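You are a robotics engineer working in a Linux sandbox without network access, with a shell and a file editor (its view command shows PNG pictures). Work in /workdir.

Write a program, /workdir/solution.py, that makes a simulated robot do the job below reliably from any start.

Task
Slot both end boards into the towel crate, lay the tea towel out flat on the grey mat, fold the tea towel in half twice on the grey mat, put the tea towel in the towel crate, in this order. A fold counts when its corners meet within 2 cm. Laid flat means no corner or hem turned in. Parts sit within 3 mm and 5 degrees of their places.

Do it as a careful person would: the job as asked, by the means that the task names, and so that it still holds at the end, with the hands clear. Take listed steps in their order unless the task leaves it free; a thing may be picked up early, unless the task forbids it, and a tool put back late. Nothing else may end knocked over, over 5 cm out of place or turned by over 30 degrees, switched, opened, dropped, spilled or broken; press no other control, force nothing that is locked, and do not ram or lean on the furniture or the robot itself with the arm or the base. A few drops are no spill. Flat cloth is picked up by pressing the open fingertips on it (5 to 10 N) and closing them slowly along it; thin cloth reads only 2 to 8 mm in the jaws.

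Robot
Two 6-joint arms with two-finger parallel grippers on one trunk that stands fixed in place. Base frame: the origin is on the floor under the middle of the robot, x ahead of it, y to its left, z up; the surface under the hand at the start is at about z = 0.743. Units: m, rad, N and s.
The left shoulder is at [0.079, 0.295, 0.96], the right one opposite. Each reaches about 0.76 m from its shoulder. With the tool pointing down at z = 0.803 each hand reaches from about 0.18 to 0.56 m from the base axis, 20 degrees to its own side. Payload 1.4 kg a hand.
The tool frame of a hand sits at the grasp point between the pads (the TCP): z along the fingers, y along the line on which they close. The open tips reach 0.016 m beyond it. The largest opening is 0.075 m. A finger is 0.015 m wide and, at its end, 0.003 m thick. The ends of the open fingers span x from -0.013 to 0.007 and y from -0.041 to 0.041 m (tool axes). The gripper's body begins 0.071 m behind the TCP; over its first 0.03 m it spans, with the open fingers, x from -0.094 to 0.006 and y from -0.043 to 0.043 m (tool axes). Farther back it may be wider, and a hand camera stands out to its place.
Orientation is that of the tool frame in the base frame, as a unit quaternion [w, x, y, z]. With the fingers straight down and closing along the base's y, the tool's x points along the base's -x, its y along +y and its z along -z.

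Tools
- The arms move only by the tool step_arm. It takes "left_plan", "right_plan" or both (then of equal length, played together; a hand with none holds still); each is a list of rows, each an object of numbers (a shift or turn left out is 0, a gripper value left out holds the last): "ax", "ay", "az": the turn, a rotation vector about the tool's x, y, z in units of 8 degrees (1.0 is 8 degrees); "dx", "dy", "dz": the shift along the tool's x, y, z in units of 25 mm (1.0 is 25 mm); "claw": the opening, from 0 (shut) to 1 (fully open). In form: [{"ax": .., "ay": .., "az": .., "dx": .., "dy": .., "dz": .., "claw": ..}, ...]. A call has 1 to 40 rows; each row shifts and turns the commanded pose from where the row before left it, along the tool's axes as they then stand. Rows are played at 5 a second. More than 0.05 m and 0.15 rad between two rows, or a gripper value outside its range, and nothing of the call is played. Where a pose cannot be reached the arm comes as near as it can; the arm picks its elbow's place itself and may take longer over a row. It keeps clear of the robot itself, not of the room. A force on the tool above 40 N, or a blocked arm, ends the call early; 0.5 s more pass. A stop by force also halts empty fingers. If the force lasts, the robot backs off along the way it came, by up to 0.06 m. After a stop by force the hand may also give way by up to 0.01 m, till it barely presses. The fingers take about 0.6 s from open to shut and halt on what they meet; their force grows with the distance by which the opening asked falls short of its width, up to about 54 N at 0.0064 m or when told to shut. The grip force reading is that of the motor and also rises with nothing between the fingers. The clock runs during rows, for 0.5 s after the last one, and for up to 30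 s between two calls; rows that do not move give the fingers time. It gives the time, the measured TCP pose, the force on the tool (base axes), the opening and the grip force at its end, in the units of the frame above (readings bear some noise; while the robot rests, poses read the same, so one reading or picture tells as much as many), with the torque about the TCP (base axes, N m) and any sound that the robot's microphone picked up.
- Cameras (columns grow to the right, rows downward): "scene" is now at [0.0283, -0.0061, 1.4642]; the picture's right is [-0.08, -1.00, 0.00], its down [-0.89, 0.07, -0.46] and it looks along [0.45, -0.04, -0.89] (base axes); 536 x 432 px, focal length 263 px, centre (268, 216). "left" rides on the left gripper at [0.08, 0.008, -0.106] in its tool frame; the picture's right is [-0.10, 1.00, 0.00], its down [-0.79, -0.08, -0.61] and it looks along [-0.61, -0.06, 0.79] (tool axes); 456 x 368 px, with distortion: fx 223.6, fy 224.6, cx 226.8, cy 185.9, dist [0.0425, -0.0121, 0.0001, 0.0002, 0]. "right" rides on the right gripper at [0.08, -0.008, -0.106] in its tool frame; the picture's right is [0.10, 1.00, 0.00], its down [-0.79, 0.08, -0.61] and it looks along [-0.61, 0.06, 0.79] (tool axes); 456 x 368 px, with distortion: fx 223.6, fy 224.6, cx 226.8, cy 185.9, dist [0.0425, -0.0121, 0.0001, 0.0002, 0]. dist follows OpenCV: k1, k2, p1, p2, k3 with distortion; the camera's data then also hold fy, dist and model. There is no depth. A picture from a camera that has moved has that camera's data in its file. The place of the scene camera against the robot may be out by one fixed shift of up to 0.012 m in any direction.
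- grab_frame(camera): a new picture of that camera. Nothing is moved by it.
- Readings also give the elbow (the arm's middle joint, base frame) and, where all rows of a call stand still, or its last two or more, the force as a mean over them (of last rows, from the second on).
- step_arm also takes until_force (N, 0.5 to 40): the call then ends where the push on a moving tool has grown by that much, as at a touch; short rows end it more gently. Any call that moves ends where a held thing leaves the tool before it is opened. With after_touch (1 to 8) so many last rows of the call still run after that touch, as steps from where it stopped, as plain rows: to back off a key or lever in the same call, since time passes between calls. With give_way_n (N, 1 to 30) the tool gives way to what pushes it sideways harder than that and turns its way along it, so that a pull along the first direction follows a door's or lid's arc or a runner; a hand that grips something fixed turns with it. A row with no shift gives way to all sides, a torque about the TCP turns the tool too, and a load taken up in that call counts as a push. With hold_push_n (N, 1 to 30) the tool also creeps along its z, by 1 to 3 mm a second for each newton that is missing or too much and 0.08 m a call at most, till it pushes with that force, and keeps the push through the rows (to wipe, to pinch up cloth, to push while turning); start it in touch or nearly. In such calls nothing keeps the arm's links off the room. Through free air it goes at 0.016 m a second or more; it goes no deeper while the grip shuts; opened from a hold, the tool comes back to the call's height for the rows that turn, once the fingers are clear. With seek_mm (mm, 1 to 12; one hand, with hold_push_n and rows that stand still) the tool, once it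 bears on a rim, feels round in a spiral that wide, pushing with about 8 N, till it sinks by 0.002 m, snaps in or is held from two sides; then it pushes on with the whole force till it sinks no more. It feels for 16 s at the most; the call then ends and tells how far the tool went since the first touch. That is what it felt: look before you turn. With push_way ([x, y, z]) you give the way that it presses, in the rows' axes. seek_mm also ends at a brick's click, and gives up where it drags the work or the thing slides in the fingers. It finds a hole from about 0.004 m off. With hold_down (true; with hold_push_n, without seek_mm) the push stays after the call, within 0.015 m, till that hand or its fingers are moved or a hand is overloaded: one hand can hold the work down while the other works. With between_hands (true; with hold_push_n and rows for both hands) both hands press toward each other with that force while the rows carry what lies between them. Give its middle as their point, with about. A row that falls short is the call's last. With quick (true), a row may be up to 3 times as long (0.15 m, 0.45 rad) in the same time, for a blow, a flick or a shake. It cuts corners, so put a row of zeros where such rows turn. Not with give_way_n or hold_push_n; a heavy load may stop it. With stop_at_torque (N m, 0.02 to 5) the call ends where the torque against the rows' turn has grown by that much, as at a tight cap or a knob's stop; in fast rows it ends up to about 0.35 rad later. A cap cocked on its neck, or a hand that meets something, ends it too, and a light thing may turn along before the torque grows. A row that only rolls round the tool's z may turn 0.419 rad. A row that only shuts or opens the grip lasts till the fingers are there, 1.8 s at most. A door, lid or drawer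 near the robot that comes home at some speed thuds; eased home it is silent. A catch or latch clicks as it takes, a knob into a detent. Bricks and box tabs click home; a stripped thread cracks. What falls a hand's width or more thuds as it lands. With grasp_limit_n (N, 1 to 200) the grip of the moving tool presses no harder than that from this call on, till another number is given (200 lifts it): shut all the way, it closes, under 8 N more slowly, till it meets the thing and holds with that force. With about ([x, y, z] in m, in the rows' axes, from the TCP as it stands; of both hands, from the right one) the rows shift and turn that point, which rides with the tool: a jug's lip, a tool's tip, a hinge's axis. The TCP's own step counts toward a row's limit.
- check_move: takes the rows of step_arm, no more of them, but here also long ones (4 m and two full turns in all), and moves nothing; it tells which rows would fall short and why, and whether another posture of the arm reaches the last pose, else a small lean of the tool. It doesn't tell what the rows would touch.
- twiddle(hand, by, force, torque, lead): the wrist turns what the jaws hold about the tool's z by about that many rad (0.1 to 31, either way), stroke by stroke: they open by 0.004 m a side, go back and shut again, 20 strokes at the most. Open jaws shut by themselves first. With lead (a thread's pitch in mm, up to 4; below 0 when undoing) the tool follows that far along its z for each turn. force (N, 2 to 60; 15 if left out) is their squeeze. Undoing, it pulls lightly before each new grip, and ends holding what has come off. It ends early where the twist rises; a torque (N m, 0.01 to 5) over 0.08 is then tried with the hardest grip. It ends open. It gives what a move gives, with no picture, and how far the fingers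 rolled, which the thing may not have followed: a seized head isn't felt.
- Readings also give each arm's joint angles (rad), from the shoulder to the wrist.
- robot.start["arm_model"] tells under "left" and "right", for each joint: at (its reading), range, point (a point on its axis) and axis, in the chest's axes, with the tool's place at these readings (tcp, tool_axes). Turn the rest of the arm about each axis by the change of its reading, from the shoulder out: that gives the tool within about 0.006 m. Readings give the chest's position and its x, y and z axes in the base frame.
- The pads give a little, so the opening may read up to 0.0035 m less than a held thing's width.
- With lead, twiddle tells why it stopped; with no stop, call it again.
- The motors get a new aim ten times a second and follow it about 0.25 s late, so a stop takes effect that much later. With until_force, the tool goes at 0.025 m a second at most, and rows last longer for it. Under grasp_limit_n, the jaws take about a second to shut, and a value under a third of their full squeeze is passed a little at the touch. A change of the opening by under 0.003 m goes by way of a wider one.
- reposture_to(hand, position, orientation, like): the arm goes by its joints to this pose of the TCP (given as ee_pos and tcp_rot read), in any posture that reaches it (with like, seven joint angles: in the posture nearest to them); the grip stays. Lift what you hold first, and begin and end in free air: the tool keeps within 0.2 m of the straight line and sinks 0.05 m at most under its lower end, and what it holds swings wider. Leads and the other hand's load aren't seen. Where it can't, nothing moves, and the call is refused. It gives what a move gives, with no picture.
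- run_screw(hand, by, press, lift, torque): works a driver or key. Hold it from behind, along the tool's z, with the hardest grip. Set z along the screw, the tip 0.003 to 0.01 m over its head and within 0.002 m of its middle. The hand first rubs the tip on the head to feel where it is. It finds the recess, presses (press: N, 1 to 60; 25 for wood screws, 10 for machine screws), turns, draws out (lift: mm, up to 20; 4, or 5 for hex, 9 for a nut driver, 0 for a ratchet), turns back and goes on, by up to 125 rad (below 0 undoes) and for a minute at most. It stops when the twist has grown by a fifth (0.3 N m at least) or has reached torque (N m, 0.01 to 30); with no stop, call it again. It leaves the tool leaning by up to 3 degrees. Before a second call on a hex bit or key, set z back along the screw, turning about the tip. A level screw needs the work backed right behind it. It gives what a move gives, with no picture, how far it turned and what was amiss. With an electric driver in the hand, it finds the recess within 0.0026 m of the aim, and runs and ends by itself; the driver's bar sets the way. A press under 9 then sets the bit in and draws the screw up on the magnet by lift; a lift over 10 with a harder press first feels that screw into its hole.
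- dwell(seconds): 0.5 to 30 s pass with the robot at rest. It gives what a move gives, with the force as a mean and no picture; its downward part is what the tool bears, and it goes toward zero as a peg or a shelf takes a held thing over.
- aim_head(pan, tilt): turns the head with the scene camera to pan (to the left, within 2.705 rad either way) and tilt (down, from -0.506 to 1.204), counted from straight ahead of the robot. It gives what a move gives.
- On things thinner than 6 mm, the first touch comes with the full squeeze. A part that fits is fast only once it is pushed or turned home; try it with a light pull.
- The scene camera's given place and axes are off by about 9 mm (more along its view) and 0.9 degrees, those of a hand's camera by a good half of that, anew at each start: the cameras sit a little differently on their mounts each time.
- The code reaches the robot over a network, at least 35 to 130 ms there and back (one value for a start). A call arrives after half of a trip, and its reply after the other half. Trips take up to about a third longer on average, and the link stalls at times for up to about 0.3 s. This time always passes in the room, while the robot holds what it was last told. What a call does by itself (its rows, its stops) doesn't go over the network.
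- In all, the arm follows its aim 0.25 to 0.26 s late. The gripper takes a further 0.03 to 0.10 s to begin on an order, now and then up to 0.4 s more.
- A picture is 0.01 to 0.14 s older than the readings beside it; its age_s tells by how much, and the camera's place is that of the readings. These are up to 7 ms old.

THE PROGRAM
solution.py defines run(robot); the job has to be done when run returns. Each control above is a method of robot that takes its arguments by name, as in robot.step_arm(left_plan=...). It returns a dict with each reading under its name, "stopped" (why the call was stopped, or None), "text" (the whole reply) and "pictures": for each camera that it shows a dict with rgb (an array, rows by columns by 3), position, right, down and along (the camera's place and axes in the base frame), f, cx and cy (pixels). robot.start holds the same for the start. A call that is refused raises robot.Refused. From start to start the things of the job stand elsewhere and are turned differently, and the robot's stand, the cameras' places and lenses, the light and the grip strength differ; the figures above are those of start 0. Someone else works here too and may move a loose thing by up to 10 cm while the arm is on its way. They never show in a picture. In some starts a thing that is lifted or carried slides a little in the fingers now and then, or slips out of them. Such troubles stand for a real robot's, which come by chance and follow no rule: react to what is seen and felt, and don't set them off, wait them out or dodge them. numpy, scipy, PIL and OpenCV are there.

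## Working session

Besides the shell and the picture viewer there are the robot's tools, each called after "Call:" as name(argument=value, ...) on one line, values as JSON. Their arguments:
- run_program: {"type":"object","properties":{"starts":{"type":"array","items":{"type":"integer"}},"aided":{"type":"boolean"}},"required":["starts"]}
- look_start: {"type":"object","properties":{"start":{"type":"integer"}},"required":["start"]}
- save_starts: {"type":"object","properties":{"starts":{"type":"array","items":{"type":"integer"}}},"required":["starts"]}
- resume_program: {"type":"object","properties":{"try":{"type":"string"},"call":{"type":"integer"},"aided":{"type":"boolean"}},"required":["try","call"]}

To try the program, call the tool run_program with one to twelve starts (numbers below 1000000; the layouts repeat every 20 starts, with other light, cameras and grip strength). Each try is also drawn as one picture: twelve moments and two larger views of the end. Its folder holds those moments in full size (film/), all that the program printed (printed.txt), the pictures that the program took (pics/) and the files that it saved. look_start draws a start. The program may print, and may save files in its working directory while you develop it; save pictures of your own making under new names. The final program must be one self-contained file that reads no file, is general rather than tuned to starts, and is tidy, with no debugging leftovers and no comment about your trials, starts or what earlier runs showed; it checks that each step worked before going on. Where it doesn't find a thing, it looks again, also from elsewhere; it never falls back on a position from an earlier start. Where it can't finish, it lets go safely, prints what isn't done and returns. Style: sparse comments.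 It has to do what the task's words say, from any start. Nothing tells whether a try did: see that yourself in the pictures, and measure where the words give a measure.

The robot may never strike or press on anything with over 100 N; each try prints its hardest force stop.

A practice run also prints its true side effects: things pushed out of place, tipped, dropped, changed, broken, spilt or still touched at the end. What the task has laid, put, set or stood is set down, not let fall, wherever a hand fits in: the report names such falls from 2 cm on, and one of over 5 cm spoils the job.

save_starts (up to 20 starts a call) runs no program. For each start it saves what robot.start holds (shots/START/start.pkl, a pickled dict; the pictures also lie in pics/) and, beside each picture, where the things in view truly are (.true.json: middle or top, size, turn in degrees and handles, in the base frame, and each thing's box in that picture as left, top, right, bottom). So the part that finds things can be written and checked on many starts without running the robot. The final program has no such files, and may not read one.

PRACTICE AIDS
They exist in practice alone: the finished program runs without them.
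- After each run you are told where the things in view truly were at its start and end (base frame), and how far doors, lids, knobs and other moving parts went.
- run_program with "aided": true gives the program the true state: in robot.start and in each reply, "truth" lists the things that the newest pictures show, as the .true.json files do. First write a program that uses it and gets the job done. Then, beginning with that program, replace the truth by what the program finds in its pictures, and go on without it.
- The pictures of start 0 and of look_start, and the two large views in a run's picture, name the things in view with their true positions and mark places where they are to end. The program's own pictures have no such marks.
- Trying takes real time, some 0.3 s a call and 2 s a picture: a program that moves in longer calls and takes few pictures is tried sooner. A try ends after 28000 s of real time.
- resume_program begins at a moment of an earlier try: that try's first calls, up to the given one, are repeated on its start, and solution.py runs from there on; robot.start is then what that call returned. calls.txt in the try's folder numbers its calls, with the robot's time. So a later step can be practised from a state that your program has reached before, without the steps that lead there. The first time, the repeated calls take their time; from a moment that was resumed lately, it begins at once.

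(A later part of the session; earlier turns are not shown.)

```bash
cd /workdir && cat src/g_spread.py src/h_fold.py tmp/x5.py
```

```text
# ---------------------------------------------------------------- laying the towel out

def corner_holds(corner, width, along=None):
    """Holds that pinch a corner along either hem or between them, the cheaper the nearer to a given way."""
    holds = []
    for side in (-1, 0, 1):
        inward = level(heading(corner.inward) + side * np.pi / 4)
        aside = level(heading(corner.inward) - side * np.pi / 4) * (V['inset'] if side else 0.003)
        cost = 0.0 if along is None else 5 * (1 - inward @ along)
        holds.append(Hold(corner.point + inward * (V['margin'] + width) + aside, inward, width, corner, cost))
    return holds


def rough_holds(outline, rim_point):
    """Wide holds just inside a point of the rim, or on a corner there."""
    near = outline.points[np.linalg.norm(outline.points - rim_point, axis=1) < 0.06]
    mark = Corner(rim_point, unit(near.mean(0) - rim_point), 0.0)
    ways = [level(heading(mark.inward) + turned) for turned in np.arange(-2, 2) * np.pi / 4]
    holds = [Hold(rim_point + (0.024 + 0.01 * way @ mark.inward) * mark.inward + 0.03 * way, way, 0.06, mark, 1.3 - 0.3 * way @ mark.inward)
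             for way in ways]
    for corner in outline.corners:
        if corner.quality > 0.4 and norm(corner.point - rim_point) < 0.04:
            holds += corner_holds(corner, V['width'])
    return holds


class Spreader:
    """Opens the towel by hanging it from ever better holds and drawing it over the mat."""

    def __init__(self, hands):
        self.hands, self.world, self.body = hands, hands.world, hands.body
        self.middle = self.world.frames["mat"][:3, 3] + (0, 0.005, 0)
        self.chance = np.random.default_rng(0)
        self.toward = False

    def take_anywhere(self, outline):
        """Pinches the clearest corner, or else a place that sticks out far."""
        centre, best = outline.points.mean(0), (None, np.inf)
        places = [(corner.point, 6 * corner.quality) for corner in outline.corners if corner.quality > 0.45]
        places += [(outline.rim[(outline.rim @ level(angle)).argmax()], 0.0) for angle in np.arange(8) * np.pi / 4]
        for point, worth in places:
            hand = HANDS[int(point[1] < 0)]
            holds, cost = self.hands.choose({hand: rough_holds(outline, point)})
            cost += 2 * abs(norm((point - self.body.arms[hand].base)[:2]) - 0.4) - 40 * min(norm(point - centre), 0.13) - worth + self.chance.random()
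            best = min(best, (holds, cost), key=lambda option: option[1])
        if best[0] is None:
            raise Failed("the towel is out of reach")
        self.hands.pinch(best[0])
        return next(iter(best[0]))

    def take_outmost(self, hand, outline, angle):
        """Pinches the towel where it reaches farthest toward a heading, or near there."""
        for turned in (0, 0.5, -0.5, 1, -1):
            holds, _ = self.hands.choose({hand: rough_holds(outline, outline.rim[(outline.rim @ level(angle + turned)).argmax()])})
            if holds:
                return self.hands.pinch(holds)
        raise Failed("the towel is out of reach")

    def trail(self, hand):
        """Hangs the towel from one hand and draws it over the mat; the other hand takes the corner that trails."""
        hands, side, y = self.hands, SIDE[hand], self.middle[1]
        start = hands.tip(hand)
        hands.carry({hand: [at(start, max(start[2], 0.9)), (0.45, (start[1] + y + side * 0.2) / 2, 1.13), (0.46, y + side * 0.1, 1.27),
                            (0.46, y - side * 0.06, 1.25)]}, {hand: downward(-side * 0.7)}, 0.22)
        hands.carry({hand: [(0.46, y + side * 0.09, 1.19), (0.44, y + side * 0.26, 1.07), (0.42, y + side * 0.39, 0.92)]}, {hand: downward()}, 0.17)
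        for _ in range(3):
            outline, tip = hands.outline(), hands.tip(hand)
            short = side * y - (side * outline.rim[:, 1]).min()
            if short < 0.0 or abs(tip[1]) > 0.5:
                break
            hands.carry({hand: [tip + (0, side * (short + 0.04), 0)]}, {hand: downward()}, 0.12)
        self.take_outmost(OTHER[hand], outline, -side * np.pi / 2)

    def drape(self):
        """Hangs the towel taut between both hands and lays it over the mat toward the robot; returns its span."""
        hands, (x, y, _) = self.hands, self.middle
        half = max(hands.span() / 2 - 0.003, 0.08)
        hands.swing({hand: np.array([x + 0.04, y + SIDE[hand] * half, 1.1]) for hand in HANDS}, dict.fromkeys(HANDS, downward()))
        span = hands.tauten()
        goals = {hand: Hold((x - 0.135, y + 0.01 + SIDE[hand] * min(span, 0.46) / 2), level(0), 0) for hand in HANDS}
        for goal in goals.values():
            goal.rotation = downward()
        hands.lay(goals, skimming(level(np.pi), TOWEL[1] - 0.03, 0.09, 0.04))
        return span

    def neighbour(self, outline):
        """The hand that is to change its hold, and its corner: the end of a long hem that runs on top to the other hand."""
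        options = []
        for hand, corner in itertools.product(HANDS, outline.corners):
            hem = at(self.hands.tip(OTHER[hand]), CLOTH_Z) - corner.point
            if hem[0] < -0.09 and norm(hem) > 0.33:
                inside = np.cross(UP, unit(hem)) * np.sign(np.cross(hem, corner.inward)[2])
                weave = outline.weave(corner.point + hem / 2 + 0.045 * inside, 0.055)
                options.append(((weave * np.exp(-4j * heading(hem))).real + 0.5 * corner.quality, hand, corner))
        note('neighbours', [(round(a, 2), h, mm(c.point[:2]), round(c.quality, 2)) for a, h, c in options])
        return max(options, key=lambda option: option[0], default=(0, None, None))[1:]

    def open_up(self, outline):
        """One try to get from any heap, by way of two opposite corners, to a towel that lies about open."""
        hands = self.hands
        self.trail(self.take_anywhere(outline))
        if self.drape() > 0.39:
            outline = hands.outline()
            hand, corner = self.neighbour(outline)
            if hand and outline.area < 0.75 * TOWEL.prod():
                hands.let_go([hand])
                hands.pinch(hands.chosen({hand: rough_holds(outline, corner.point)}))
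                self.drape()
        hands.let_go(HANDS)
        self.toward = True

    def hem_holds(self, sheet, hem):
        """The best holds of both hands on the ends of a hem, and their cost."""
        options = []
        for left, right in (hem, hem[::-1]):
            along = unit(right.point - left.point)
            ends = {"left": (left, unit(along + V['kind'] * 9 * left.inward)), "right": (right, unit(-along + V['kind'] * 9 * right.inward))}
            if along[1] < 0.3:
                options.append(self.hands.choose({hand: corner_holds(corner, V['width'], way) if corner.quality > 0.2
                                                  else rough_holds(sheet.outline, corner.point) for hand, (corner, way) in ends.items()}))
        return min(options, key=lambda option: option[1])

    def relay(self, sheet):
        """Takes a long hem by its corners and lays the towel down anew, the same face up."""
        hands, options = self.hands, []
        for hem in sheet.sides[::2]:
            holds, cost = self.hem_holds(sheet, hem)
            if holds:
                left, right = (holds[hand].mark.point for hand in HANDS)
                toward = np.cross(left - right, UP) @ (sheet.centre - left) > 0
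                options.append((0.3 * cost - min(corner.quality for corner in hem) + 1.2 * (toward == self.toward) + 0.3 * self.chance.random(), toward, holds))
        if not options:
            return self.open_up(sheet.outline)
        _, toward, holds = min(options, key=lambda option: option[0])
        note('relay', toward)
        hands.pinch(holds)
        hands.rise(HANDS, 0.025)
        self.toward, way, span = toward, level(V['skew'] + np.pi * toward), hands.tauten(0.006)
        goals = conveying(holds, self.middle + (0, 0.01, 0) + way * 0.15, np.pi / 2 + V['skew'], span + V['rtaut'])
        goals = hands.choose({hand: [goal] for hand, goal in goals.items()})[0] or goals
        hands.lay(goals, skimming(way, TOWEL[1] - 0.015, 0.14 if toward else 0.075, fall=V['fall']))
        hands.unpinch(goals)

    def untuck(self, hand, outline, due):
        """Draws a corner that is turned in toward the middle, so that it comes to trail."""
        hands = self.hands
        nearest = outline.rim[np.linalg.norm(outline.rim - due.point, axis=1).argmin()]
        way, missing = unit(nearest - due.point + 0.02 * due.inward), min(norm(nearest - due.point), 0.045)
        note('untuck', hand, V['lift'], mm(missing))
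        if V['lift']:
            ways = [level(heading(way) + turned) for turned in (0, 0.6, -0.6, 1.5)]
            mark = Corner(nearest, way, 0.0)
            hold = hands.chosen({hand: [Hold(nearest + (0.045 + missing) * way, other, 0.05, mark, -0.5 * abs(other @ way), even=True) for other in ways]})[hand]
            hands.pinch({hand: hold})
            free = 0.02 + 2 * missing
            hands.carry({hand: [hold.point + UP * (free + 0.015), hold.point + way * 0.01 + UP * (free + 0.015), hold.point + way * 0.04 + UP * (free - 0.02),
                                hold.point + way * (free + 0.04) + UP * 0.01]}, {hand: hold.rotation}, 0.1)
            hands.let_go([hand])
        else:
            hands.stroke(hand, nearest + (0.025 + missing) * way, (0.04 + 2 * missing) * way, push=V['spress'])

    def draw_out(self, hand, due):
        """Looks at a corner from close by and strokes it to where it is due."""
        hands, near = self.hands, due.point + 0.06 * due.inward
        outline = Outline(Chart(hands.inspect({hand: near})[hand], CLOTH_Z, near, 0.26, 0.001))
        corner = outline.corner_toward(due.inward)
        note('draw', hand, round(corner.quality, 2), mm((due.point - corner.point)[:2]), nearest_corner(self.world, corner.point))
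        hands.stroke(hand, corner.point + V['tip'] * corner.inward, at(due.point - corner.point, 0) - 0.005 * due.inward, push=V['spress'])

    def tidy(self, sheet):
        """Sets the worst corner right."""
        corner, due = max(zip(sheet.corners, sheet.due(TOWEL)), key=lambda pair: norm(pair[0].point - pair[1].point) + 0.03 * (pair[0].quality < 0.3))
        hand = HANDS[int(due.point[1] < sheet.centre[1])]
        if corner.quality < 0.3:
            self.hands.inspect({hand: due.point + 0.04 * due.inward})
            self.untuck(hand, sheet.outline, due)
        self.draw_out(hand, due)

    def put_down(self):
        """Lays whatever is held on the mat and lets go."""
        hands = self.hands
        held = [hand for hand in HANDS if hands.holds(hand)]
        if len(held) == 1 and hands.tip(held[0])[2] > 0.8:
            hand = held[0]
            hands.let_go([OTHER[hand]])
            self.body.park([OTHER[hand]])
            line = np.linspace((0.45, self.middle[1] - SIDE[hand] * 0.05, 1.05), (0.4, self.middle[1] + SIDE[hand] * 0.2, 0.77), 4)
            hands.carry({hand: [at(hands.tip(hand), max(hands.tip(hand)[2], 0.95)), *line]}, {hand: downward()})
        elif held and max(hands.tip(hand)[2] for hand in held) > 0.8:
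            self.drape()
        hands.let_go(HANDS)


# ---------------------------------------------------------------- folding and stowing

def on_side(sheet, side, share=0.5):
    """The point of the rim at that share of a side."""
    a, b = (corner.point for corner in side)
    inward = np.cross(UP, unit(b - a))
    return sheet.outline.edge(a + share * (b - a), inward * np.sign(inward @ (sheet.centre - a)))


class Folder:
    """Folds the towel lengthwise, turns one end of the strip over onto the other and stows the bundle."""

    def __init__(self, hands):
        self.hands, self.world, self.body = hands, hands.world, hands.body

    def fold(self, sheet):
        """Lifts the open towel by its middle line, so that its halves hang together, and lays it down."""
        hands, way = self.hands, -level(V['slant'])
        marks = sorted((on_side(sheet, side) for side in sheet.sides[1::2]), key=lambda mark: -mark.point[1])
        holds = hands.chosen({hand: [Hold(mark.point + V['rim'] * mark.inward, np.cross(UP, mark.inward), V['crease'], mark, even=True)]
                              for hand, mark in zip(HANDS, marks)})
        hands.pinch(holds)
        hands.rise(HANDS, 0.025)
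        middle = self.world.frames["mat"][:3, 3] + way * 0.125 + (0, 0.012, 0)
        goals = conveying(holds, middle, heading(way) - np.pi / 2, hands.tauten(0.005) + V['taut'])
        hands.lay(goals, laying(way, (0.3, 0.16), (0.28, 0.145), (0.13, 0.11), (0.03, 0.025), (0.0, 0.018)))
        hands.leave_crease(goals, way, V['sweep'])

    def ends(self, sheet, share):
        """A point on each end of a folded towel, the right end first, each with the corner on the side of the hems."""
        sides = [sorted(side, key=lambda corner: corner.point[0]) for side in sheet.sides[1::2]]
        return sorted(((on_side(sheet, side, share), side[1].point) for side in sides), key=lambda end: end[1][1])

    def fold_again(self, sheet):
        """Brings one end of the strip onto the other."""
        hands = self.hands
        (start, _), (end, corner) = self.ends(sheet, V['lead'])
        end.point, corner = end.point - V['past'] * end.inward, corner - V['past'] * end.inward
        hold = hands.chosen({"right": [Scoop(start, 2)]})["right"]
        hands.scoop("right", hold)
        way = at(end.point + end.inward * (V['scoop'] - V['held']), MAT_Z) - hold.point
        line = [hold.point + share * way + UP * (0.02 + V['apex'] * norm(way) * min(share, 1 - share)) for share in np.linspace(0.125, 1, 15)]
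        hands.carry({"right": line}, {"right": hold.rotation}, 0.09)
        hands.unroll("right", hold.rotation, Corner(at(end.point, MAT_Z), -hold.inward, 0), at(corner, MAT_Z), 0.008)

    def stow(self, sheet):
        """Draws the bundle by its crease over the side wall into the crate, so that it never hangs free."""
        hands, crate = self.hands, self.world.frames["crate"]
        hold = hands.chosen({"right": [Wedge(self.ends(sheet, 0.5)[0][0])]})["right"]
        hands.wedge("right", hold)
        dev_look(self.world, 'wedged', 'right')
        way = crate[:3, 1] * np.sign(crate[:3, 1] @ (crate[:3, 3] - hold.point))
        end = at(crate[:3, 3] + way * 0.074, TABLE_Z + PLANK)
        upright = turn(0.12 * np.cross(UP, way)) @ downward(heading(way) + np.pi / 2)
        hands.carry({"right": np.linspace(hands.tip("right"), end - way * 0.35 + UP * 0.03, 5)[1:]}, {"right": upright}, 0.08)
        dev_look(self.world, 'before', 'scene')
        hands.carry({"right": end + laying(way, (0.33, 0.04), (0.27, 0.075), (0.15, 0.075), (0.07, 0.035), (0.0, 0.014))}, {"right": upright}, 0.07)
        dev_look(self.world, 'in', 'right')
        steps = [(0, 0.012, None), (0.002, 0.012, 0.012), (0.004, 0.014, 0.02), (0.004, 0.03, None), (0, 0.05, None), (0, 0.08, None)]
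        self.body.step({"right": [(tips_at(end + UP * rise - way * back, upright), width) for back, rise, width in steps]})

def run(robot):
    b=Body(robot); w=World(b); w.survey(); w.calibrate(); J=Joiner(w)
    rng=np.random.default_rng(seed()); pick=lambda *a:float(rng.choice(a))
    for _ in range(10):
        try:
            if J.advance(): print('! BOARDS DONE',round(SPY.time)); break
        except Failed as e:
            note('failed',e)
            try: J.put_down()
            except Failed as e: note('failed again',e); b.jaws({h:.075 for h in HANDS}); J.hand=None
    H=Hands(w); S=Spreader(H); F=Folder(H)
    T=lambda:towel_truth(w)[0]
    def sheet(t):
        b.park(); sh=Sheet(H.outline()); c,o=towel_truth(w); u=unit(sh.corners[1].point-sh.corners[0].point); v=np.cross(UP,u); m=c.mean(0)-sh.centre
        D=np.linalg.norm((c[:,None]-c)[...,:2],axis=2); sh.gaps=D[0,1],D[2,3],D.max()
        note(t,'%.2f'%sh.share,o,[round(k.quality,1) for k in sh.corners],mm(sh.lengths.T.ravel()),mm((c-c.mean(0))@np.array([u*np.sign(u@m),v*np.sign(v@m),UP]).T),'gaps',mm(sh.gaps),'dent',mm(sh.dent(TOWEL)[0])); return sh
    def fix(sh,hand,top,others,ground,extra=0):
        c=T(); shift=at(c[others].mean(0)-c[top],0)+extra
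        if .007<norm(shift)<.045:
            k=min(sh.corners,key=lambda k:norm(k.point-c[top]))
            H.stroke(hand,at(c[top],MAT_Z)+.04*k.inward,shift,ground); H.inspect({hand:c[top]+.04*unit(sh.centre-c[top])}); note('moved',mm(T()-c))
    tidies=0; stop=min(SPY.time+560,900)
    while SPY.time<stop:
        try:
            sh=sheet('look')
            V.update(kind=pick(0,0,1),press=pick(4,8),lift=pick(0,1),spress=pick(2,5),tip=pick(.022,.035),plough=pick(0,.003),delta=pick(0,.008),pat=pick(1,3))
            good=[k.quality>.3 for k in sh.corners]; hem=good[0] and good[1] or good[2] and good[3]
            off=max(norm(k.point-d.point) for k,d in zip(sh.corners,sh.due(TOWEL)))
            if sh.share>.95 and all(good) and (off<.012 or tidies>3):
                note('FLAT',{k:V[k] for k in('plough','delta','pat')}); tidies=0
                c=T(); L,R=sorted(([0,1],[2,3]),key=lambda p:-c[p[0],1]); (lb,lt),(rb,rt)=(sorted(p,key=lambda i:c[i,0]) for p in (L,R))
                F.fold(sh); sh=sheet('FOLD1'); c=T()
                H.inspect({h:c[k]+.04*unit(sh.centre-c[k]) for h,k in zip(HANDS,(lt,rt))})
                fix(sh,'left',lt,[lb],.746); fix(sh,'right',rt,[rb],.746,V['delta']*unit(at(c[lb]-c[rb],0))); sh=sheet('FIX1')
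                if max(sh.gaps[:2])>.03: continue
                F.fold_again(sh); sh=sheet('FOLD2'); c=T().mean(0); H.inspect({'left':c+.04*unit(sh.centre-c)}); b.park(['left'])
                if sh.gaps[2]>.05: continue
                F.stow(sh); w.peek('right'); sh=sheet('STOWED'); c=T().mean(0); H.inspect({'right':c+.04*unit(sh.centre-c)},.23); print('! END',round(SPY.time),mm(sh.gaps[2])); break
            elif tidies<4 and (sh.share>.88 and sum(good)>1 or sh.share>.8 and not hem):
                note('TIDY',{k:V[k] for k in('lift','spress','tip')}); tidies+=1; S.tidy(sh)
            elif sh.share>.62 or sh.lengths.max()>.4 and sh.square>.1:
                note('RELAY',{k:V[k] for k in('kind','press')}); tidies=0; S.relay(sh)
            else: tidies=0; S.open_up(sh.outline)
        except Failed as e:
            note('failed',e)
            try: S.put_down()
            except Failed as e: note('failed again',e); b.jaws({h:.05 for h in HANDS})
    b.park(); w.overview()
```

```bash
cd /workdir && sed -n 85,135p src/f_cloth.py; cat src/b_motion.py
```

```text
        rotation = self.tilted(V['wtilt'])
        across = rotation[:, 1] * np.sign(rotation[2, 1])
        return tips_at(self.point - self.inward * outward + UP * (rise + 0.003) + across * opened * self.width / 2, rotation)


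class Hands:
    """What the two hands can do with cloth."""

    def __init__(self, world):
        self.world, self.body = world, world.body

    def tip(self, hand):
        return apply(self.body.tool(hand), PINCH)

    def holds(self, hand):
        return self.body.grips(hand)

    def outline(self):
        return Outline(Chart(self.world.overview(), CLOTH_Z, self.world.frames["table"][:3, 3] - (0.04, 0, 0), (0.78, 1.2), 0.002))

    def close_up(self, hand, point):
        return Outline(Chart(self.world.peek(hand), CLOTH_Z, point, 0.22, 0.001))

    def inspect(self, points, height=0.19):
        """Pictures from straight above these points."""
        body, tools = self.body, {}
        for hand, point in points.items():
            rotations = [downward(body.arms[hand].bearing(point) + roll, -0.42) for roll in np.linspace(-1.8, 1.8, 13)]
            options = [pose(at(point, MAT_Z + height) - rotation @ self.world.mount[hand][:3, 3], rotation) for rotation in rotations]
            tools[hand] = max(options, key=lambda tool: min(body.room(hand, tool), 10 * body.off_trunk(hand, tool, OPENING), 0.2) - 0.1 * SIDE[hand] * tool[1, 2])
        body.travel({hand: body.in_reach(hand, tool) for hand, tool in tools.items()}, width=OPENING)
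        return {hand: self.world.peek(hand) for hand in points}

    def eased(self, hand, tool):
        """A pose with the fingertips where they are, turned and leaned till the arm can take it."""
        point = apply(tool, PINCH)
        roll = wrap(heading(-tool[:3, 0]) - self.body.arms[hand].bearing(point))
        for limit in (2.1, 1.9, 1.7, 1.4):
            turned = tips_at(point, turn(UP * (np.clip(roll, -limit, limit) - roll)) @ tool[:3, :3])
            if abs(self.body.arms[hand].joints(turned)[5]) < 1.9:
                break
        return self.body.in_reach(hand, turned, PINCH)

    def spaced(self, tools):
        """Reachable poses with the fingertips where they are, the hands leaning apart as far as they must."""
        options, points = [], {hand: apply(tool, PINCH) for hand, tool in tools.items()}
        for lean in np.arange(0, min(1.0, 0.01 + 6 * min(max(point[2] - MAT_Z, 0) for point in points.values())), 0.12):
            poses = {}
            for hand, point in points.items():
                swing = np.cross(unit(points.get(OTHER[hand], point) - point), UP)
                poses[hand] = self.eased(hand, tips_at(point, turn(lean * swing) @ tools[hand][:3, :3]))


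# ---------------------------------------------------------------- motion

OPENING = 0.075
EMPTY = 0.0008
CRUISE = 0.92
ROW_KEYS = ("dx", "dy", "dz", "ax", "ay", "az")
ROW_UNITS = np.repeat([0.025, np.radians(8)], 3)


class Halted(Failed):
    """A move ended before its last row."""


def row_between(a, b):
    step = inverse(a) @ b
    return dict(zip(ROW_KEYS, (np.r_[step[:3, 3], turn_vector(step[:3, :3])] / ROW_UNITS).round(5).tolist()))


def row_step(row):
    values = ROW_UNITS * [row.get(key, 0.0) for key in ROW_KEYS]
    return pose(values[:3], turn(values[3:]))


def subdivided(tracks, longest):
    """Puts in rows wherever a step of a hand shifts or turns farther than one row may."""
    finer = {hand: track[:1] for hand, track in tracks.items()}
    for legs in zip(*(zip(track, track[1:]) for track in tracks.values())):
        count = int(max(max(gap(a[0], b[0]) / longest) for a, b in legs)) + 1
        for track, ((a, _), (b, width)) in zip(finer.values(), legs):
            track += [(blend(a, b, part / count), width) for part in range(1, count + 1)]
    return finer


def paced(paths, speed, spin):
    """Resamples the hands' paths together into one pose a row."""
    legs = max(map(len, paths.values())) - 1
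    paths = {hand: path + path[-1:] * (legs + 1 - len(path)) for hand, path in paths.items()}
    seconds = [max(max(np.divide(gap(*path[leg:leg + 2]), (speed, spin))) for path in paths.values()) + 1e-6 for leg in range(legs)]
    clock = np.r_[0, np.cumsum(seconds)]
    places = np.interp(np.linspace(0, clock[-1], int(5 * clock[-1]) + 2)[1:], clock, np.arange(legs + 1)).clip(0, legs - 1e-9)
    return {hand: [blend(*path[int(place):int(place) + 2], place % 1) for place in places] for hand, path in paths.items()}


class Body:
    """The robot, moved through true poses in the base frame."""

    def __init__(self, robot):
        self.robot = robot
        self.state = robot.start
        chest = pose(self.state["chest position"], np.array(self.state["chest axes"]).T)
        self.arms = {hand: Arm(robot.start["arm_model"][hand], chest) for hand in HANDS}
        self.drift = {hand: Drift(arm) for hand, arm in self.arms.items()}
        self.command = {hand: self.told(hand) for hand in HANDS}

    def told(self, hand):
        w, x, y, z = self.state[hand + "_tcp_rot"]
        return pose(self.state[hand + "_ee_pos"], Rotation.from_quat([x, y, z, w]).as_matrix())

    def tool(self, hand):
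        return self.drift[hand].true(self.told(hand))

    def aim(self, hand):
        return self.drift[hand].true(self.command[hand])

    def width(self, hand):
        return self.state[hand + "_grip_width"]

    def grips(self, hand):
        return self.width(hand) > EMPTY and (self.width(hand) < 0.01 or self.state[hand + "_grip_force"] > 3)

    def force(self, hand):
        return np.array(self.state[hand + "_wrist_force"])

    def look(self, camera):
        return View(self.robot.grab_frame(camera=camera)["pictures"][camera])

    def play(self, rows, **options):
        """Plays rows of step_arm and returns why they ended early, if they did."""
        try:
            self.state = self.robot.step_arm(**{hand + "_plan": plan for hand, plan in rows.items()}, **options)
        except self.robot.Refused as refusal:
            raise Failed(f"a move was refused: {refusal}") from refusal
        reason = self.state["stopped"] or next((f"{key}: {self.state[key]}" for key in self.state if "out of reach" in key), None)
        for hand, plan in rows.items():
            self.command[hand] = self.told(hand) if reason else np.linalg.multi_dot([self.command[hand], *map(row_step, plan)])
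        return reason

    def jaws(self, widths, **options):
        self.play({hand: [{"claw": width / OPENING}, {}] for hand, width in widths.items()}, **options)

    def step(self, tracks, **options):
        """Plays one row for each pose and opening (None keeps it) of the hands' tracks."""
        tracks = {hand: [(self.arms[hand].nearest(self.drift[hand].told(tool)), width) for tool, width in track] for hand, track in tracks.items()}
        longest = np.array([0.048, 0.145]) * (3 if options.get("quick") else 1)
        while any(tracks.values()):
            tracks = subdivided({hand: [(self.command[hand], None), *track] for hand, track in tracks.items()}, longest)
            rows = {hand: [row_between(last, told) | ({} if width is None else {"claw": float(np.clip(width / OPENING, 0, 1))})
                           for (last, _), (told, width) in zip(track, track[1:41])] for hand, track in tracks.items()}
            holding = [hand for hand in HANDS if self.grips(hand)]
            reason = self.play(rows, **options)
            if reason and ("left the tool" not in reason or any(self.width(hand) < EMPTY for hand in holding)):
                raise Halted(reason)
            played = int(re.search(r"\d+", f"{reason} 40")[0])
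            tracks = {hand: track[1 + max(played, 1):] for hand, track in tracks.items()}

    def follow(self, paths, speed=0.2, spin=0.6, width=None, **options):
        """Leads the hands together through their lists of poses."""
        paths = paced({hand: [self.aim(hand), *path] for hand, path in paths.items()}, speed, spin)
        widths = width if isinstance(width, dict) else dict.fromkeys(paths, width)
        self.step({hand: [(tool, widths[hand]) for tool in path] for hand, path in paths.items()}, **options)

    def move(self, hand, *path, **options):
        self.follow({hand: path}, **options)

    def sink(self, hand, push):
        """How far below a surface the command must lie for the soft arm to push with that force."""
        return 0.003 + 0.0042 * push * norm((self.told(hand)[:3, 3] - self.arms[hand].base)[:2])

    def astray(self, hand):
        """How far, sideways, the hand has come to rest from its command."""
        return at((self.told(hand) - self.command[hand])[:3, 3], 0.0)

    def room(self, hand, tool):
        return self.arms[hand].room(self.drift[hand].told(tool))

    def off_trunk(self, hand, tool, width=0.0):
        return self.arms[hand].off_trunk(self.drift[hand].told(tool), width)

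    def in_reach(self, hand, goal, about=(0, 0, 0)):
        """The pose, leaned about a point of the tool as far as the arm's reach or the trunk demands."""
        arm, point = self.arms[hand], apply(goal, about)
        swing = np.cross(level(arm.bearing(point)), UP)
        found = []
        for lean in np.radians([*range(0, -27 * int(point[0] < 0.35), -3), *range(0, 110, 2)]):
            rotation = turn(lean * swing) @ goal[:3, :3]
            leaned = pose(point - rotation @ about, rotation)
            if arm.room(leaned) > 0 and self.room(hand, leaned) > 0.08:
                found.append((self.off_trunk(hand, leaned, self.width(hand)), leaned))
                if found[-1][0] > 0.01 or len(found) > 9:
                    break
        if not found:
            raise Failed(f"the {hand} hand cannot reach {point.round(2)}")
        return max(found, key=lambda option: option[0])[1]

    def risen(self, hand, tool):
        return self.in_reach(hand, shifted(tool, UP * (CRUISE - tool[2, 3]))) if tool[2, 3] < CRUISE else tool

    def waiting(self, hand, swivel=0.0):
        angle = SIDE[hand] * swivel
        return pose(at(self.arms[hand].base + 0.29 * level(angle), 0.97), downward(angle))

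    def route(self, hand, *stops):
        """Joint-wise from stop to stop, kept at the cruising height."""
        arm = self.arms[hand]
        joints = [arm.joints(stop) for stop in stops]
        between = [arm.forward(q) for a, b in zip(joints, joints[1:]) for q in np.linspace(a, b, 12 // (len(stops) - 1) + 1)[1:]]
        return [self.risen(hand, tool) if tool[2, 3] < CRUISE - 0.01 else tool for tool in between]

    def between_arms(self, paths):
        """The least gap between the arms along paths of equal length."""
        return float(apart(*(np.array([self.arms[hand].balls(tool, self.width(hand)) for tool in paths.get(hand, [self.tool(hand)])])
                             for hand in HANDS)).min())

    def clearance(self, paths):
        trunk = min(self.off_trunk(hand, tool, self.width(hand)) for hand, path in paths.items() for tool in path)
        return min(trunk, self.between_arms(paths) - 0.008)

    def aloft(self, tools):
        """Poses at the cruising height over these, moved aside where the arms would meet there."""
        for aside in (0.0, 0.03, 0.06, 0.09):
            risen = {hand: self.risen(hand, shifted(tool, (0, SIDE[hand] * aside, 0))) for hand, tool in tools.items()}
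            if self.between_arms({hand: [tool] for hand, tool in risen.items()}) > 0.04:
                break
        return risen

    def travel(self, goals, width=None, speed=0.22):
        """Up, across and down to the goals, by the first way that keeps the arms clear."""
        starts, ends = self.aloft({hand: self.aim(hand) for hand in goals}), self.aloft(goals)
        enough = min(0.015, self.clearance({hand: [starts[hand], ends[hand]] for hand in goals}) - 0.004)
        ways = []
        for detours, late in itertools.product(((), HANDS[:1], HANDS[1:], HANDS), (None, *HANDS)):
            paths = {}
            for hand in goals:
                route = self.route(hand, starts[hand], *[self.waiting(hand)] * (hand in detours), ends[hand])
                paths[hand] = [starts[hand]] * 8 + route if hand == late else [starts[hand]] + route + route[-1:] * 7
            ways.append((self.clearance(paths), paths))
            if ways[-1][0] > enough:
                break
        room, paths = max(ways, key=lambda way: way[0])
        if room < enough - 0.02:
            raise Failed("the arms have no clear way")
        self.follow({hand: path + [goals[hand]] for hand, path in paths.items()}, speed=speed, spin=0.68, width=width)

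    def park(self, hands=HANDS):
        goals = {hand: self.waiting(hand, 1.1) for hand in hands}
        goals = {hand: goal for hand, goal in goals.items() if gap(self.tool(hand), goal)[0] > 0.06}
        if goals:
            self.travel(goals)
```

```bash
cd /workdir && cat src/d_world.py src/z_dev.py
```

```text
# ---------------------------------------------------------------- the things of the job

TABLE_Z, MAT_Z = 0.74, 0.743
MAT = 0.49
TABLE = np.array([1.2, 0.7])
CRATE = np.array([0.358, 0.252, 0.06])
PLANK = 0.008
SLOT_X = 0.165
BOARD = np.array([0.234, 0.008, 0.066])
BOARDS = ("first board", "second board")
REST = np.array([0.14, 0.08, 0.02])
TOWEL = np.array([0.438, 0.308])
BALL = np.array([unit(way) for way in itertools.product((-1, 0, 1), repeat=3)])


def furniture():
    boxes = [Box("table", "table", (0, 0, -0.001), (*TABLE, 0.002)),
             Box("mat", "mat", (0, 0, 0.0015), (MAT, MAT, 0.003)),
             Box("crate", "wood", (0, 0, PLANK / 2), (*CRATE[:2], PLANK)),
             Box("rest", "wood", (0, 0, REST[2] / 2), REST),
             *(Box(part, "board", (0, 0, 0), BOARD) for part in BOARDS)]
    for side in (-1, 1):
        boxes.append(Box("crate", "wood", (0, side * (CRATE[1] - PLANK) / 2, CRATE[2] / 2), (CRATE[0], PLANK, CRATE[2])))
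        for x in (-SLOT_X - 0.0088, -SLOT_X + 0.0088, SLOT_X - 0.0088, SLOT_X + 0.0088):
            centre = (x, side * (CRATE[1] / 2 - 1.5 * PLANK), (CRATE[2] + PLANK) / 2)
            boxes.append(Box("crate", "wood", centre, (0.0075, PLANK, CRATE[2] - PLANK), fine=True))
    return boxes


def finger_ends(width):
    return np.array([[0.007, side * (width / 2 + 0.0015), 0.0135] for side in (-1, 1)])


def hand_outline(width):
    """Points along the outer edges of the fingers, the gripper's body and the camera, in the tool frame."""
    tip, half = (0, 0.003, TIP), np.array([0, width / 2, 0])
    lines = [np.linspace(half + tip + np.array([x, 0, 0]), half + root, 12)
             for x, root in ((0.007, (0, 0.032, -0.056)), (-0.008, (-0.08, 0.012, -0.056)), (0, (-0.04, 0.03, -0.056)))]
    lines += [np.linspace((-0.094, 0, -0.071), (-0.094, 0.045, -0.071), 5), np.linspace((0.1, 0.022, -0.09), (0.115, 0.022, -0.115), 4)]
    points = np.vstack([*lines, np.linspace((0, 0, TIP), half + tip, 6)])
    return np.vstack([points, points * (1, -1, 1)])


def gripper_mask(view, mount, width):
    """Where the hand's own fingers and body show in its camera."""
    mask = np.zeros(view.rgb.shape[:2], np.uint8)
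    shapes = [[(x, y, z) for x, z in ((-0.004, -0.055), (-0.07, -0.055), (-0.02, -0.14)) for y in (-0.07, 0.07)]]
    for side in (-1, 1):
        outline = [(0.006, 0, TIP), (0.006, 0.004, TIP), (-0.013, 0, TIP), (-0.001, 0.019, -0.02), (-0.004, 0.032, -0.056),
                   (-0.004, 0, -0.056), (-0.08, 0, -0.056)]
        shapes.append([(x, side * (width / 2 + y), z) for x, y, z in outline])
    for shape in shapes:
        cv2.fillConvexPoly(mask, cv2.convexHull(np.int32(view.project(np.array(shape), mount).round())), 1)
    return cv2.dilate(mask, np.ones((3, 3)))


def find_fingertips(views, mount, width):
    """Pixels of both fingertips: the fingers are what stays dark in all pictures of a hand's camera."""
    brightest = np.max([view.smooth.max(2) for view in views], axis=0)
    tips = []
    for column, row in np.int32(views[0].project(finger_ends(width), mount)):
        window = brightest[row - 40:row + 60, column - 45:column + 45]
        finger, ground = np.percentile(window[-20:], 15), np.percentile(window[15:50], 25)
        fine = cv2.resize(window, None, fx=4, fy=4, interpolation=cv2.INTER_LINEAR)
        labels, count = ndimage.label(fine < (finger + ground) / 2)
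        if count == 0 or ground < finger + 25:
            return None
        rows, columns = np.nonzero(labels == np.bincount(labels[-80:].ravel(), minlength=2)[1:].argmax() + 1)
        end = rows < rows.min() + 12
        tips.append((np.array([columns[end].mean(), rows.min()]) + 0.5) / 4 - 0.5 + (column - 45, row - 40))
    return np.array(tips)


def largest(mask):
    labels, count = ndimage.label(mask)
    return labels == np.bincount(labels.ravel())[1:].argmax() + 1 if count else np.zeros(mask.shape, bool)


def disc(radius):
    return cv2.getStructuringElement(cv2.MORPH_ELLIPSE, (2 * int(radius) + 1,) * 2)


def morph(mask, operation, radius):
    return cv2.morphologyEx(mask.astype(np.uint8), operation, disc(radius)) > 0


def hull(mask):
    return cv2.fillConvexPoly(np.zeros(mask.shape, np.uint8), cv2.convexHull(cv2.findNonZero(mask.astype(np.uint8))), 1) > 0


def wooden(rgb):
    return (rgb[..., 1] > 1.25 * rgb[..., 2]) & (rgb[..., 0] > 50)


def reddish(rgb):
    return (rgb[..., 0] > 1.17 * rgb[..., 1] + 5) & (rgb[..., 1] < 1.17 * rgb[..., 2])


class Chart:
    """A picture redrawn as seen from straight above; rows run along x and columns along y."""

    def __init__(self, view, z, centre, size, step):
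        self.z, self.step = z, step
        self.origin = np.asarray(centre)[:2] - np.asarray(size) / 2
        cells = np.stack(np.indices(np.int32(np.broadcast_to(size, 2) / step)), -1)
        self.points = self.point(cells)
        self.pixels = view.project(self.points).clip(-9, 9999)
        self.rgb = sample(view.smooth, self.pixels)
        self.seen = sample(view.hidden, self.pixels, cv2.BORDER_CONSTANT, 1) == 0

    def point(self, cells):
        xy = self.origin + self.step * np.asarray(cells, float)
        return np.concatenate([xy, np.full_like(xy[..., :1], self.z)], -1)

    def cell(self, points):
        return (np.asarray(points)[..., :2] - self.origin) / self.step

    def frame(self, mask, area, spread=1.8):
        """The frame of the rectangle round a region of about that area, its x along the longer side."""
        if not 1 / spread < mask.sum() * self.step ** 2 / area < spread:
            return None
        corners = cv2.boxPoints(cv2.minAreaRect(np.float32(self.points[mask][:, :2])))
        side = max(np.diff(corners[:3], axis=0), key=norm)
        return pose(at(corners.mean(0), TABLE_Z), turn(UP * wrap(heading(side), np.pi)))


class World:
    """Where the things are, and pictures whose cameras have been placed against them."""

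    SLIDING = np.array([1, 1, 0, 0, 0, 4.0])

    def __init__(self, body):
        self.body = body
        self.boxes = furniture()
        self.frames = {}
        self.head = np.eye(4)
        self.mount = {}

    def refine(self, view, loose, reaches, sway=np.zeros((6, 6)), fixed=(), mount=np.eye(4)):
        """Fits loose parts (with the spread of each freedom) and the camera (with the root of its covariance)."""
        carrier = view.pose @ inverse(mount)

        def arrange(values):
            frames = dict(self.frames)
            for part, by in zip(loose, values[6:].reshape(-1, 6)):
                by = by * loose[part]
                frames[part] = frames[part] @ pose(by[:3], turn(by[3:]))
            return frames, nudged(carrier, sway @ values[:6]) @ mount

        boxes = [box for box in self.boxes if box.part in self.frames]
        values, doubt, matches = align(view, boxes, arrange, 6 + 6 * len(loose), (*loose, *fixed), reaches)
        return Fit(*arrange(values), sway @ values[:6], sway @ doubt[:6, :6] @ sway.T, matches)

    def survey(self):
        """Finds the table, the mat and the crate, and sets the scene camera right against them."""
        self.body.park()
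        for pan, tilt in ((0.0, 1.1), (-0.2, 1.0), (0.2, 1.0), (0.0, 1.2)):
            self.body.state = self.body.robot.aim_head(pan=pan, tilt=tilt)
            if self.find_furniture(self.body.look("scene")):
                return
        raise Failed("the mat and the crate are not to be seen")

    def find_furniture(self, view):
        rgb = Chart(view, TABLE_Z, (0.55, 0), (0.9, 1.6), 0.004).rgb + 4
        blueness = np.log(rgb[..., 2] / rgb[..., 0])
        blue = largest(morph((blueness > np.percentile(blueness, 90) - 0.14) & (rgb[..., 2] > 100), cv2.MORPH_OPEN, 1))
        if not blue.any():
            return False
        view.smooth *= np.float32(COLOURS["table"] / np.median(rgb[blue] - 4, axis=0))
        chart = Chart(view, TABLE_Z, (0.55, 0), (0.9, 1.6), 0.004)
        table = hull(blue)
        dark = largest(morph(table & (chart.rgb.max(2) < 135) & ~wooden(chart.rgb), cv2.MORPH_OPEN, 2))
        found = {"table": chart.frame(table, TABLE.prod()), "mat": chart.frame(dark, MAT ** 2)}
        if any(frame is None for frame in found.values()):
            return False
        self.frames.update(found)
        if not self.find_wood(view):
            return False
        loose = dict.fromkeys(("table", "mat", "crate"), 0.03 * self.SLIDING)
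        fit = self.refine(view, loose, (14, 7, 3, 2), np.diag([0.008] * 3 + [0.012] * 3))
        self.frames, self.head = fit.frames, inverse(view.told) @ fit.camera
        return min(fit.share("mat"), fit.share("crate")) > 0.4

    def find_wood(self, view):
        """Roughly places the crate and the board rest: the two wooden things on the table."""
        high, low = (Chart(view, TABLE_Z + z, (0.55, 0), (0.9, 1.6), 0.004) for z in (0.035, 0.012))
        on_table = self.within("table", low.points, TABLE / 2 + 0.008)
        crate = high.frame(largest(morph(wooden(high.rgb) & on_table, cv2.MORPH_OPEN, 4)), CRATE[:2].prod())
        if crate is None:
            return False
        self.frames["crate"] = crate
        rest = wooden(low.rgb) & self.within("table", low.points, TABLE / 2 - 0.015) & ~self.within("crate", low.points, CRATE[:2] / 2 + 0.07)
        rest = largest(morph(morph(rest, cv2.MORPH_OPEN, 1), cv2.MORPH_CLOSE, 6))
        rest = low.frame(rest, 0.7 * REST[:2].prod(), spread=2.5)
        if rest is not None:
            self.frames["rest"] = rest
        return True

    def find_crate(self, view):
        if self.find_wood(view):
            fit = self.refine(view, {"crate": 0.03 * self.SLIDING}, (10, 5, 3, 2))
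            self.frames = fit.frames
            if fit.share("crate") > 0.3:
                return
        raise Failed("the crate is not to be seen")

    @staticmethod
    def cover(view, points):
        if apply(inverse(view.pose), points)[:, 2].min() > 0.01:
            cv2.fillConvexPoly(view.hidden, cv2.convexHull(np.int32(view.project(points).clip(-3000, 3000))), 1)

    def cover_arms(self, view, hands):
        for hand in hands:
            for *centre, radius in self.body.arms[hand].balls(self.body.tool(hand), self.body.width(hand)):
                self.cover(view, centre + 1.1 * radius * BALL)

    def off_things(self, tool, width):
        """How far a hand stays from the walls of the crate and from the boards."""
        points = apply(tool, hand_outline(width))
        gaps = []
        for box in self.boxes:
            if box.part in self.frames and box.half[2] > 0.005 and not box.fine:
                beyond = np.abs(apply(inverse(self.frames[box.part]), points) - box.centre) - box.half
                gaps.append((np.linalg.norm(np.maximum(beyond, 0), axis=1) + np.minimum(beyond.max(1), 0)).min())
        return min(gaps)

    def within(self, part, points, half):
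        return (np.abs(apply(inverse(self.frames[part]), points)[..., :2]) < half).all(-1)

    def balance(self, view):
        """Takes the colour cast out of a picture by the mat and the table in it."""
        pixels = np.stack(np.meshgrid(*(np.arange(2, n, 6) for n in view.rgb.shape[1::-1])), -1).reshape(-1, 2)
        pixels = pixels[view.hidden[pixels[:, 1], pixels[:, 0]] == 0]
        points = view.on_level(pixels, TABLE_Z)
        expected = np.where(self.within("mat", points, MAT / 2)[:, None], COLOURS["mat"], COLOURS["table"])
        gains = np.log(expected / (view.smooth[pixels[:, 1], pixels[:, 0]] + 1))[self.within("table", points, TABLE / 2)]
        gain = np.zeros(3)
        for radius in (0.4, 0.2, 0.12):
            near = np.abs(gains - gain).max(1, initial=0) < radius
            if near.sum() > 30:
                gain = np.median(gains[near], axis=0)
        view.smooth *= np.float32(np.exp(gain))

    def overview(self):
        view = self.body.look("scene")
        view.pose = view.told @ self.head
        self.cover_arms(view, HANDS)
        self.balance(view)
        return view

    def peek(self, hand):
        return self.place(hand, self.body.look(hand), self.body.told(hand), self.body.width(hand), [OTHER[hand]])

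    def place(self, hand, view, told, width, others=()):
        """Finds where a hand's camera was from the furniture it shows, and lets the arm learn from that."""
        drift, mount = self.body.drift[hand], self.mount[hand]
        view.pose = drift.true(told) @ mount
        view.hidden = gripper_mask(view, mount, width)
        self.cover_arms(view, others)
        self.balance(view)
        uncovered = view.hidden
        view.hidden = uncovered | morph(reddish(view.smooth), cv2.MORPH_DILATE, 14)
        fit = self.refine(view, {"crate": 0.002 * self.SLIDING}, (22, 11, 5, 3, 2)[2 * drift.settled:],
                          np.linalg.cholesky(drift.covariance(told)), ("mat", "table"), mount)
        view.hidden = uncovered
        view.agreement = fit.share()
        if fit.count() > 50 and fit.share() > 0.45:
            drift.learn(told, fit.change, fit.doubt)
            view.pose = fit.camera
        return view

    def calibrate(self):
        """Shows each hand's camera the mat from several postures."""
        body, shots = self.body, {hand: [] for hand in HANDS}
        stances = [(0.33, 0.30, 0.97, -0.2, 0.0), (0.50, 0.27, 0.92, -1.3, 0.2), (0.42, 0.17, 0.92, 0.8, 0.0),
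                   (0.36, 0.19, 0.92, -1.6, 0.1), (0.50, 0.17, 0.92, -0.2, 0.3), (0.48, 0.44, 0.92, 0.0, 0.0), (0.36, 0.44, 0.92, 0.2, 0.0)]
        for number, (x, y, z, yaw, lean) in enumerate(stances):
            body.travel({hand: body.in_reach(hand, pose((x, SIDE[hand] * y, z), downward(SIDE[hand] * yaw, lean, -0.6 * SIDE[hand])))
                         for hand in HANDS}, width=OPENING)
            for hand in HANDS:
                shots[hand].append((body.look(hand), body.told(hand), body.width(hand)))
            if number >= 5 and all([self.find_mount(hand, shots[hand]) for hand in HANDS]):
                break
        for hand in HANDS:
            self.find_drift(hand, shots[hand])

    def find_drift(self, hand, shots):
        """Fits the pictures in turn, from other guesses for the wrist's error till they agree well."""
        body, trials = self.body, []
        for number, wrist in enumerate(itertools.product((0.0, 0.06, -0.06), repeat=2)):
            body.drift[hand] = Drift(body.arms[hand], wrist)
            first = (number + 1) % len(shots)
            trials.append((np.mean([self.place(hand, *shot).agreement for shot in shots[first:] + shots[:first]]), body.drift[hand]))
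            if trials[-1][0] > 0.72:
                break
        note('drift', hand, [round(float(t[0]), 2) for t in trials])
        body.drift[hand] = max(trials, key=lambda trial: trial[0])[1]
        body.drift[hand].settled = True

    def find_mount(self, hand, shots):
        view, told, width = shots[0]
        mount = self.mount[hand] = inverse(told) @ view.told
        tips = find_fingertips([shot[0] for shot in shots], mount, width)
        if tips is None:
            return False
        spread = np.repeat([0.005, 0.008], 3)
        fit = optimize.least_squares(
            lambda v: np.r_[(view.project(finger_ends(width), nudged(mount, v * spread)) - tips).ravel() / 0.3, v], np.zeros(6))
        if fit.cost < 20:
            self.mount[hand] = nudged(mount, fit.x * spread)
        return fit.cost < 20

import pickle as _pickle, time as _time, traceback as _tb
class _Spy:
    def __init__(s, robot):
        s.r=robot; s.start=robot.start; s.Refused=robot.Refused; s.log=[('start',{},robot.start)]; s.n=0; s.time=0; s.truth=robot.start.get('truth')
        if 'arm_model' not in s.start: s.start['arm_model']=_ARM_MODEL
    def __getattr__(s, name):
        def call(**kw):
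            out=getattr(s.r,name)(**kw); s.n+=1
            s.log.append((name,kw,{k:v for k,v in out.items() if k!='text' or out['stopped'] or 'sound' in out['text'] or len(kw)>2}))
            s.time=out.get('time',s.time)
            if 'truth' in out: s.truth=out['truth']
            return out
        return call
_run=run
import builtins as _bi
_LINES=[]
def print(*a):
    _LINES.append(' '.join(str(x) for x in a))
def note(*a):
    print(f'[{SPY.n} {SPY.time:.0f}s]',*[np.round(np.asarray(x,float),4).tolist() if isinstance(x,(np.ndarray,float,np.floating)) else x for x in a])
def run(robot):
    global SPY
    SPY=_Spy(robot); t=_time.time(); c=_time.process_time()
    try: _run(SPY)
    except Exception: print('CRASH',_tb.format_exc()[-600:])
    _pickle.dump(SPY.log,open('log.pkl','wb'))
    _pickle.dump(_CAL,open('cals.pkl','wb'))
    open('out.txt','w').write('\n'.join(_LINES)+'\n')
    for l in _LINES:
        if l.startswith(('CRASH','Not done','Done','!')): _bi.print(l)
    _bi.print('wall',round(_time.time()-t),'cpu',round(_time.process_time()-c))
def mm(a): return np.int32(np.round(np.array(a)*1000)).tolist()
def true_frame(w):
    m=w.frames['mat']; h=heading(m[:3,0]); return m@pose([0,0,0],turn(UP*(wrap(h,np.pi/2)-h)))@pose([-.445,.07,-.74])
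def towel_truth(w):
    for n,kw,o in SPY.log[::-1]:
        for t in o.get('truth',[]):
            if t['name']=='tea towel': return apply(true_frame(w),t['own_corners']),t['lies_open']
    return np.zeros((4,3)),0
def seed(): return int(abs(SPY.start['pictures']['scene']['rgb'].astype(int).sum()))
_CAL={}
def _keep(name):
    f=getattr(World,name)
    def g(w,*a,**k):
        v=f(w,*a,**k)
        _CAL[SPY.n]=dict(pose=v.pose,frames=dict(w.frames),head=w.head,mount=dict(w.mount),command=dict(w.body.command),drift={h:(d.values,d.doubt) for h,d in w.body.drift.items()})
        return v
    setattr(World,name,g)
_keep('overview'); _keep('peek')
def restore(w,c):
    A=np.array
    w.frames={k:A(v) for k,v in c['frames'].items()}; w.head=A(c['head']); w.mount={k:A(v) for k,v in c['mount'].items()}
    for h,(v,d) in c['drift'].items(): D=w.body.drift[h]; D.values=A(v); D.doubt=A(d); D.settled=True; w.body.command[h]=A(c['command'][h])
def truth_of(name):
    return [(mm(t.get('centre',t.get('top'))),t.get('yaw'),t.get('tilt')) for t in SPY.truth or [] if t['name']==name]
def nearest_corner(w,p):
    d=np.linalg.norm((towel_truth(w)[0]-p)[:,:2],axis=1); return 'c%d:%d'%(d.argmin(),1000*d.min())
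def dev_look(w,t,cam='scene'):
    w.overview() if cam=='scene' else w.peek(cam) if cam else None
    c,o=towel_truth(w); note(t,mm(c),o)
```

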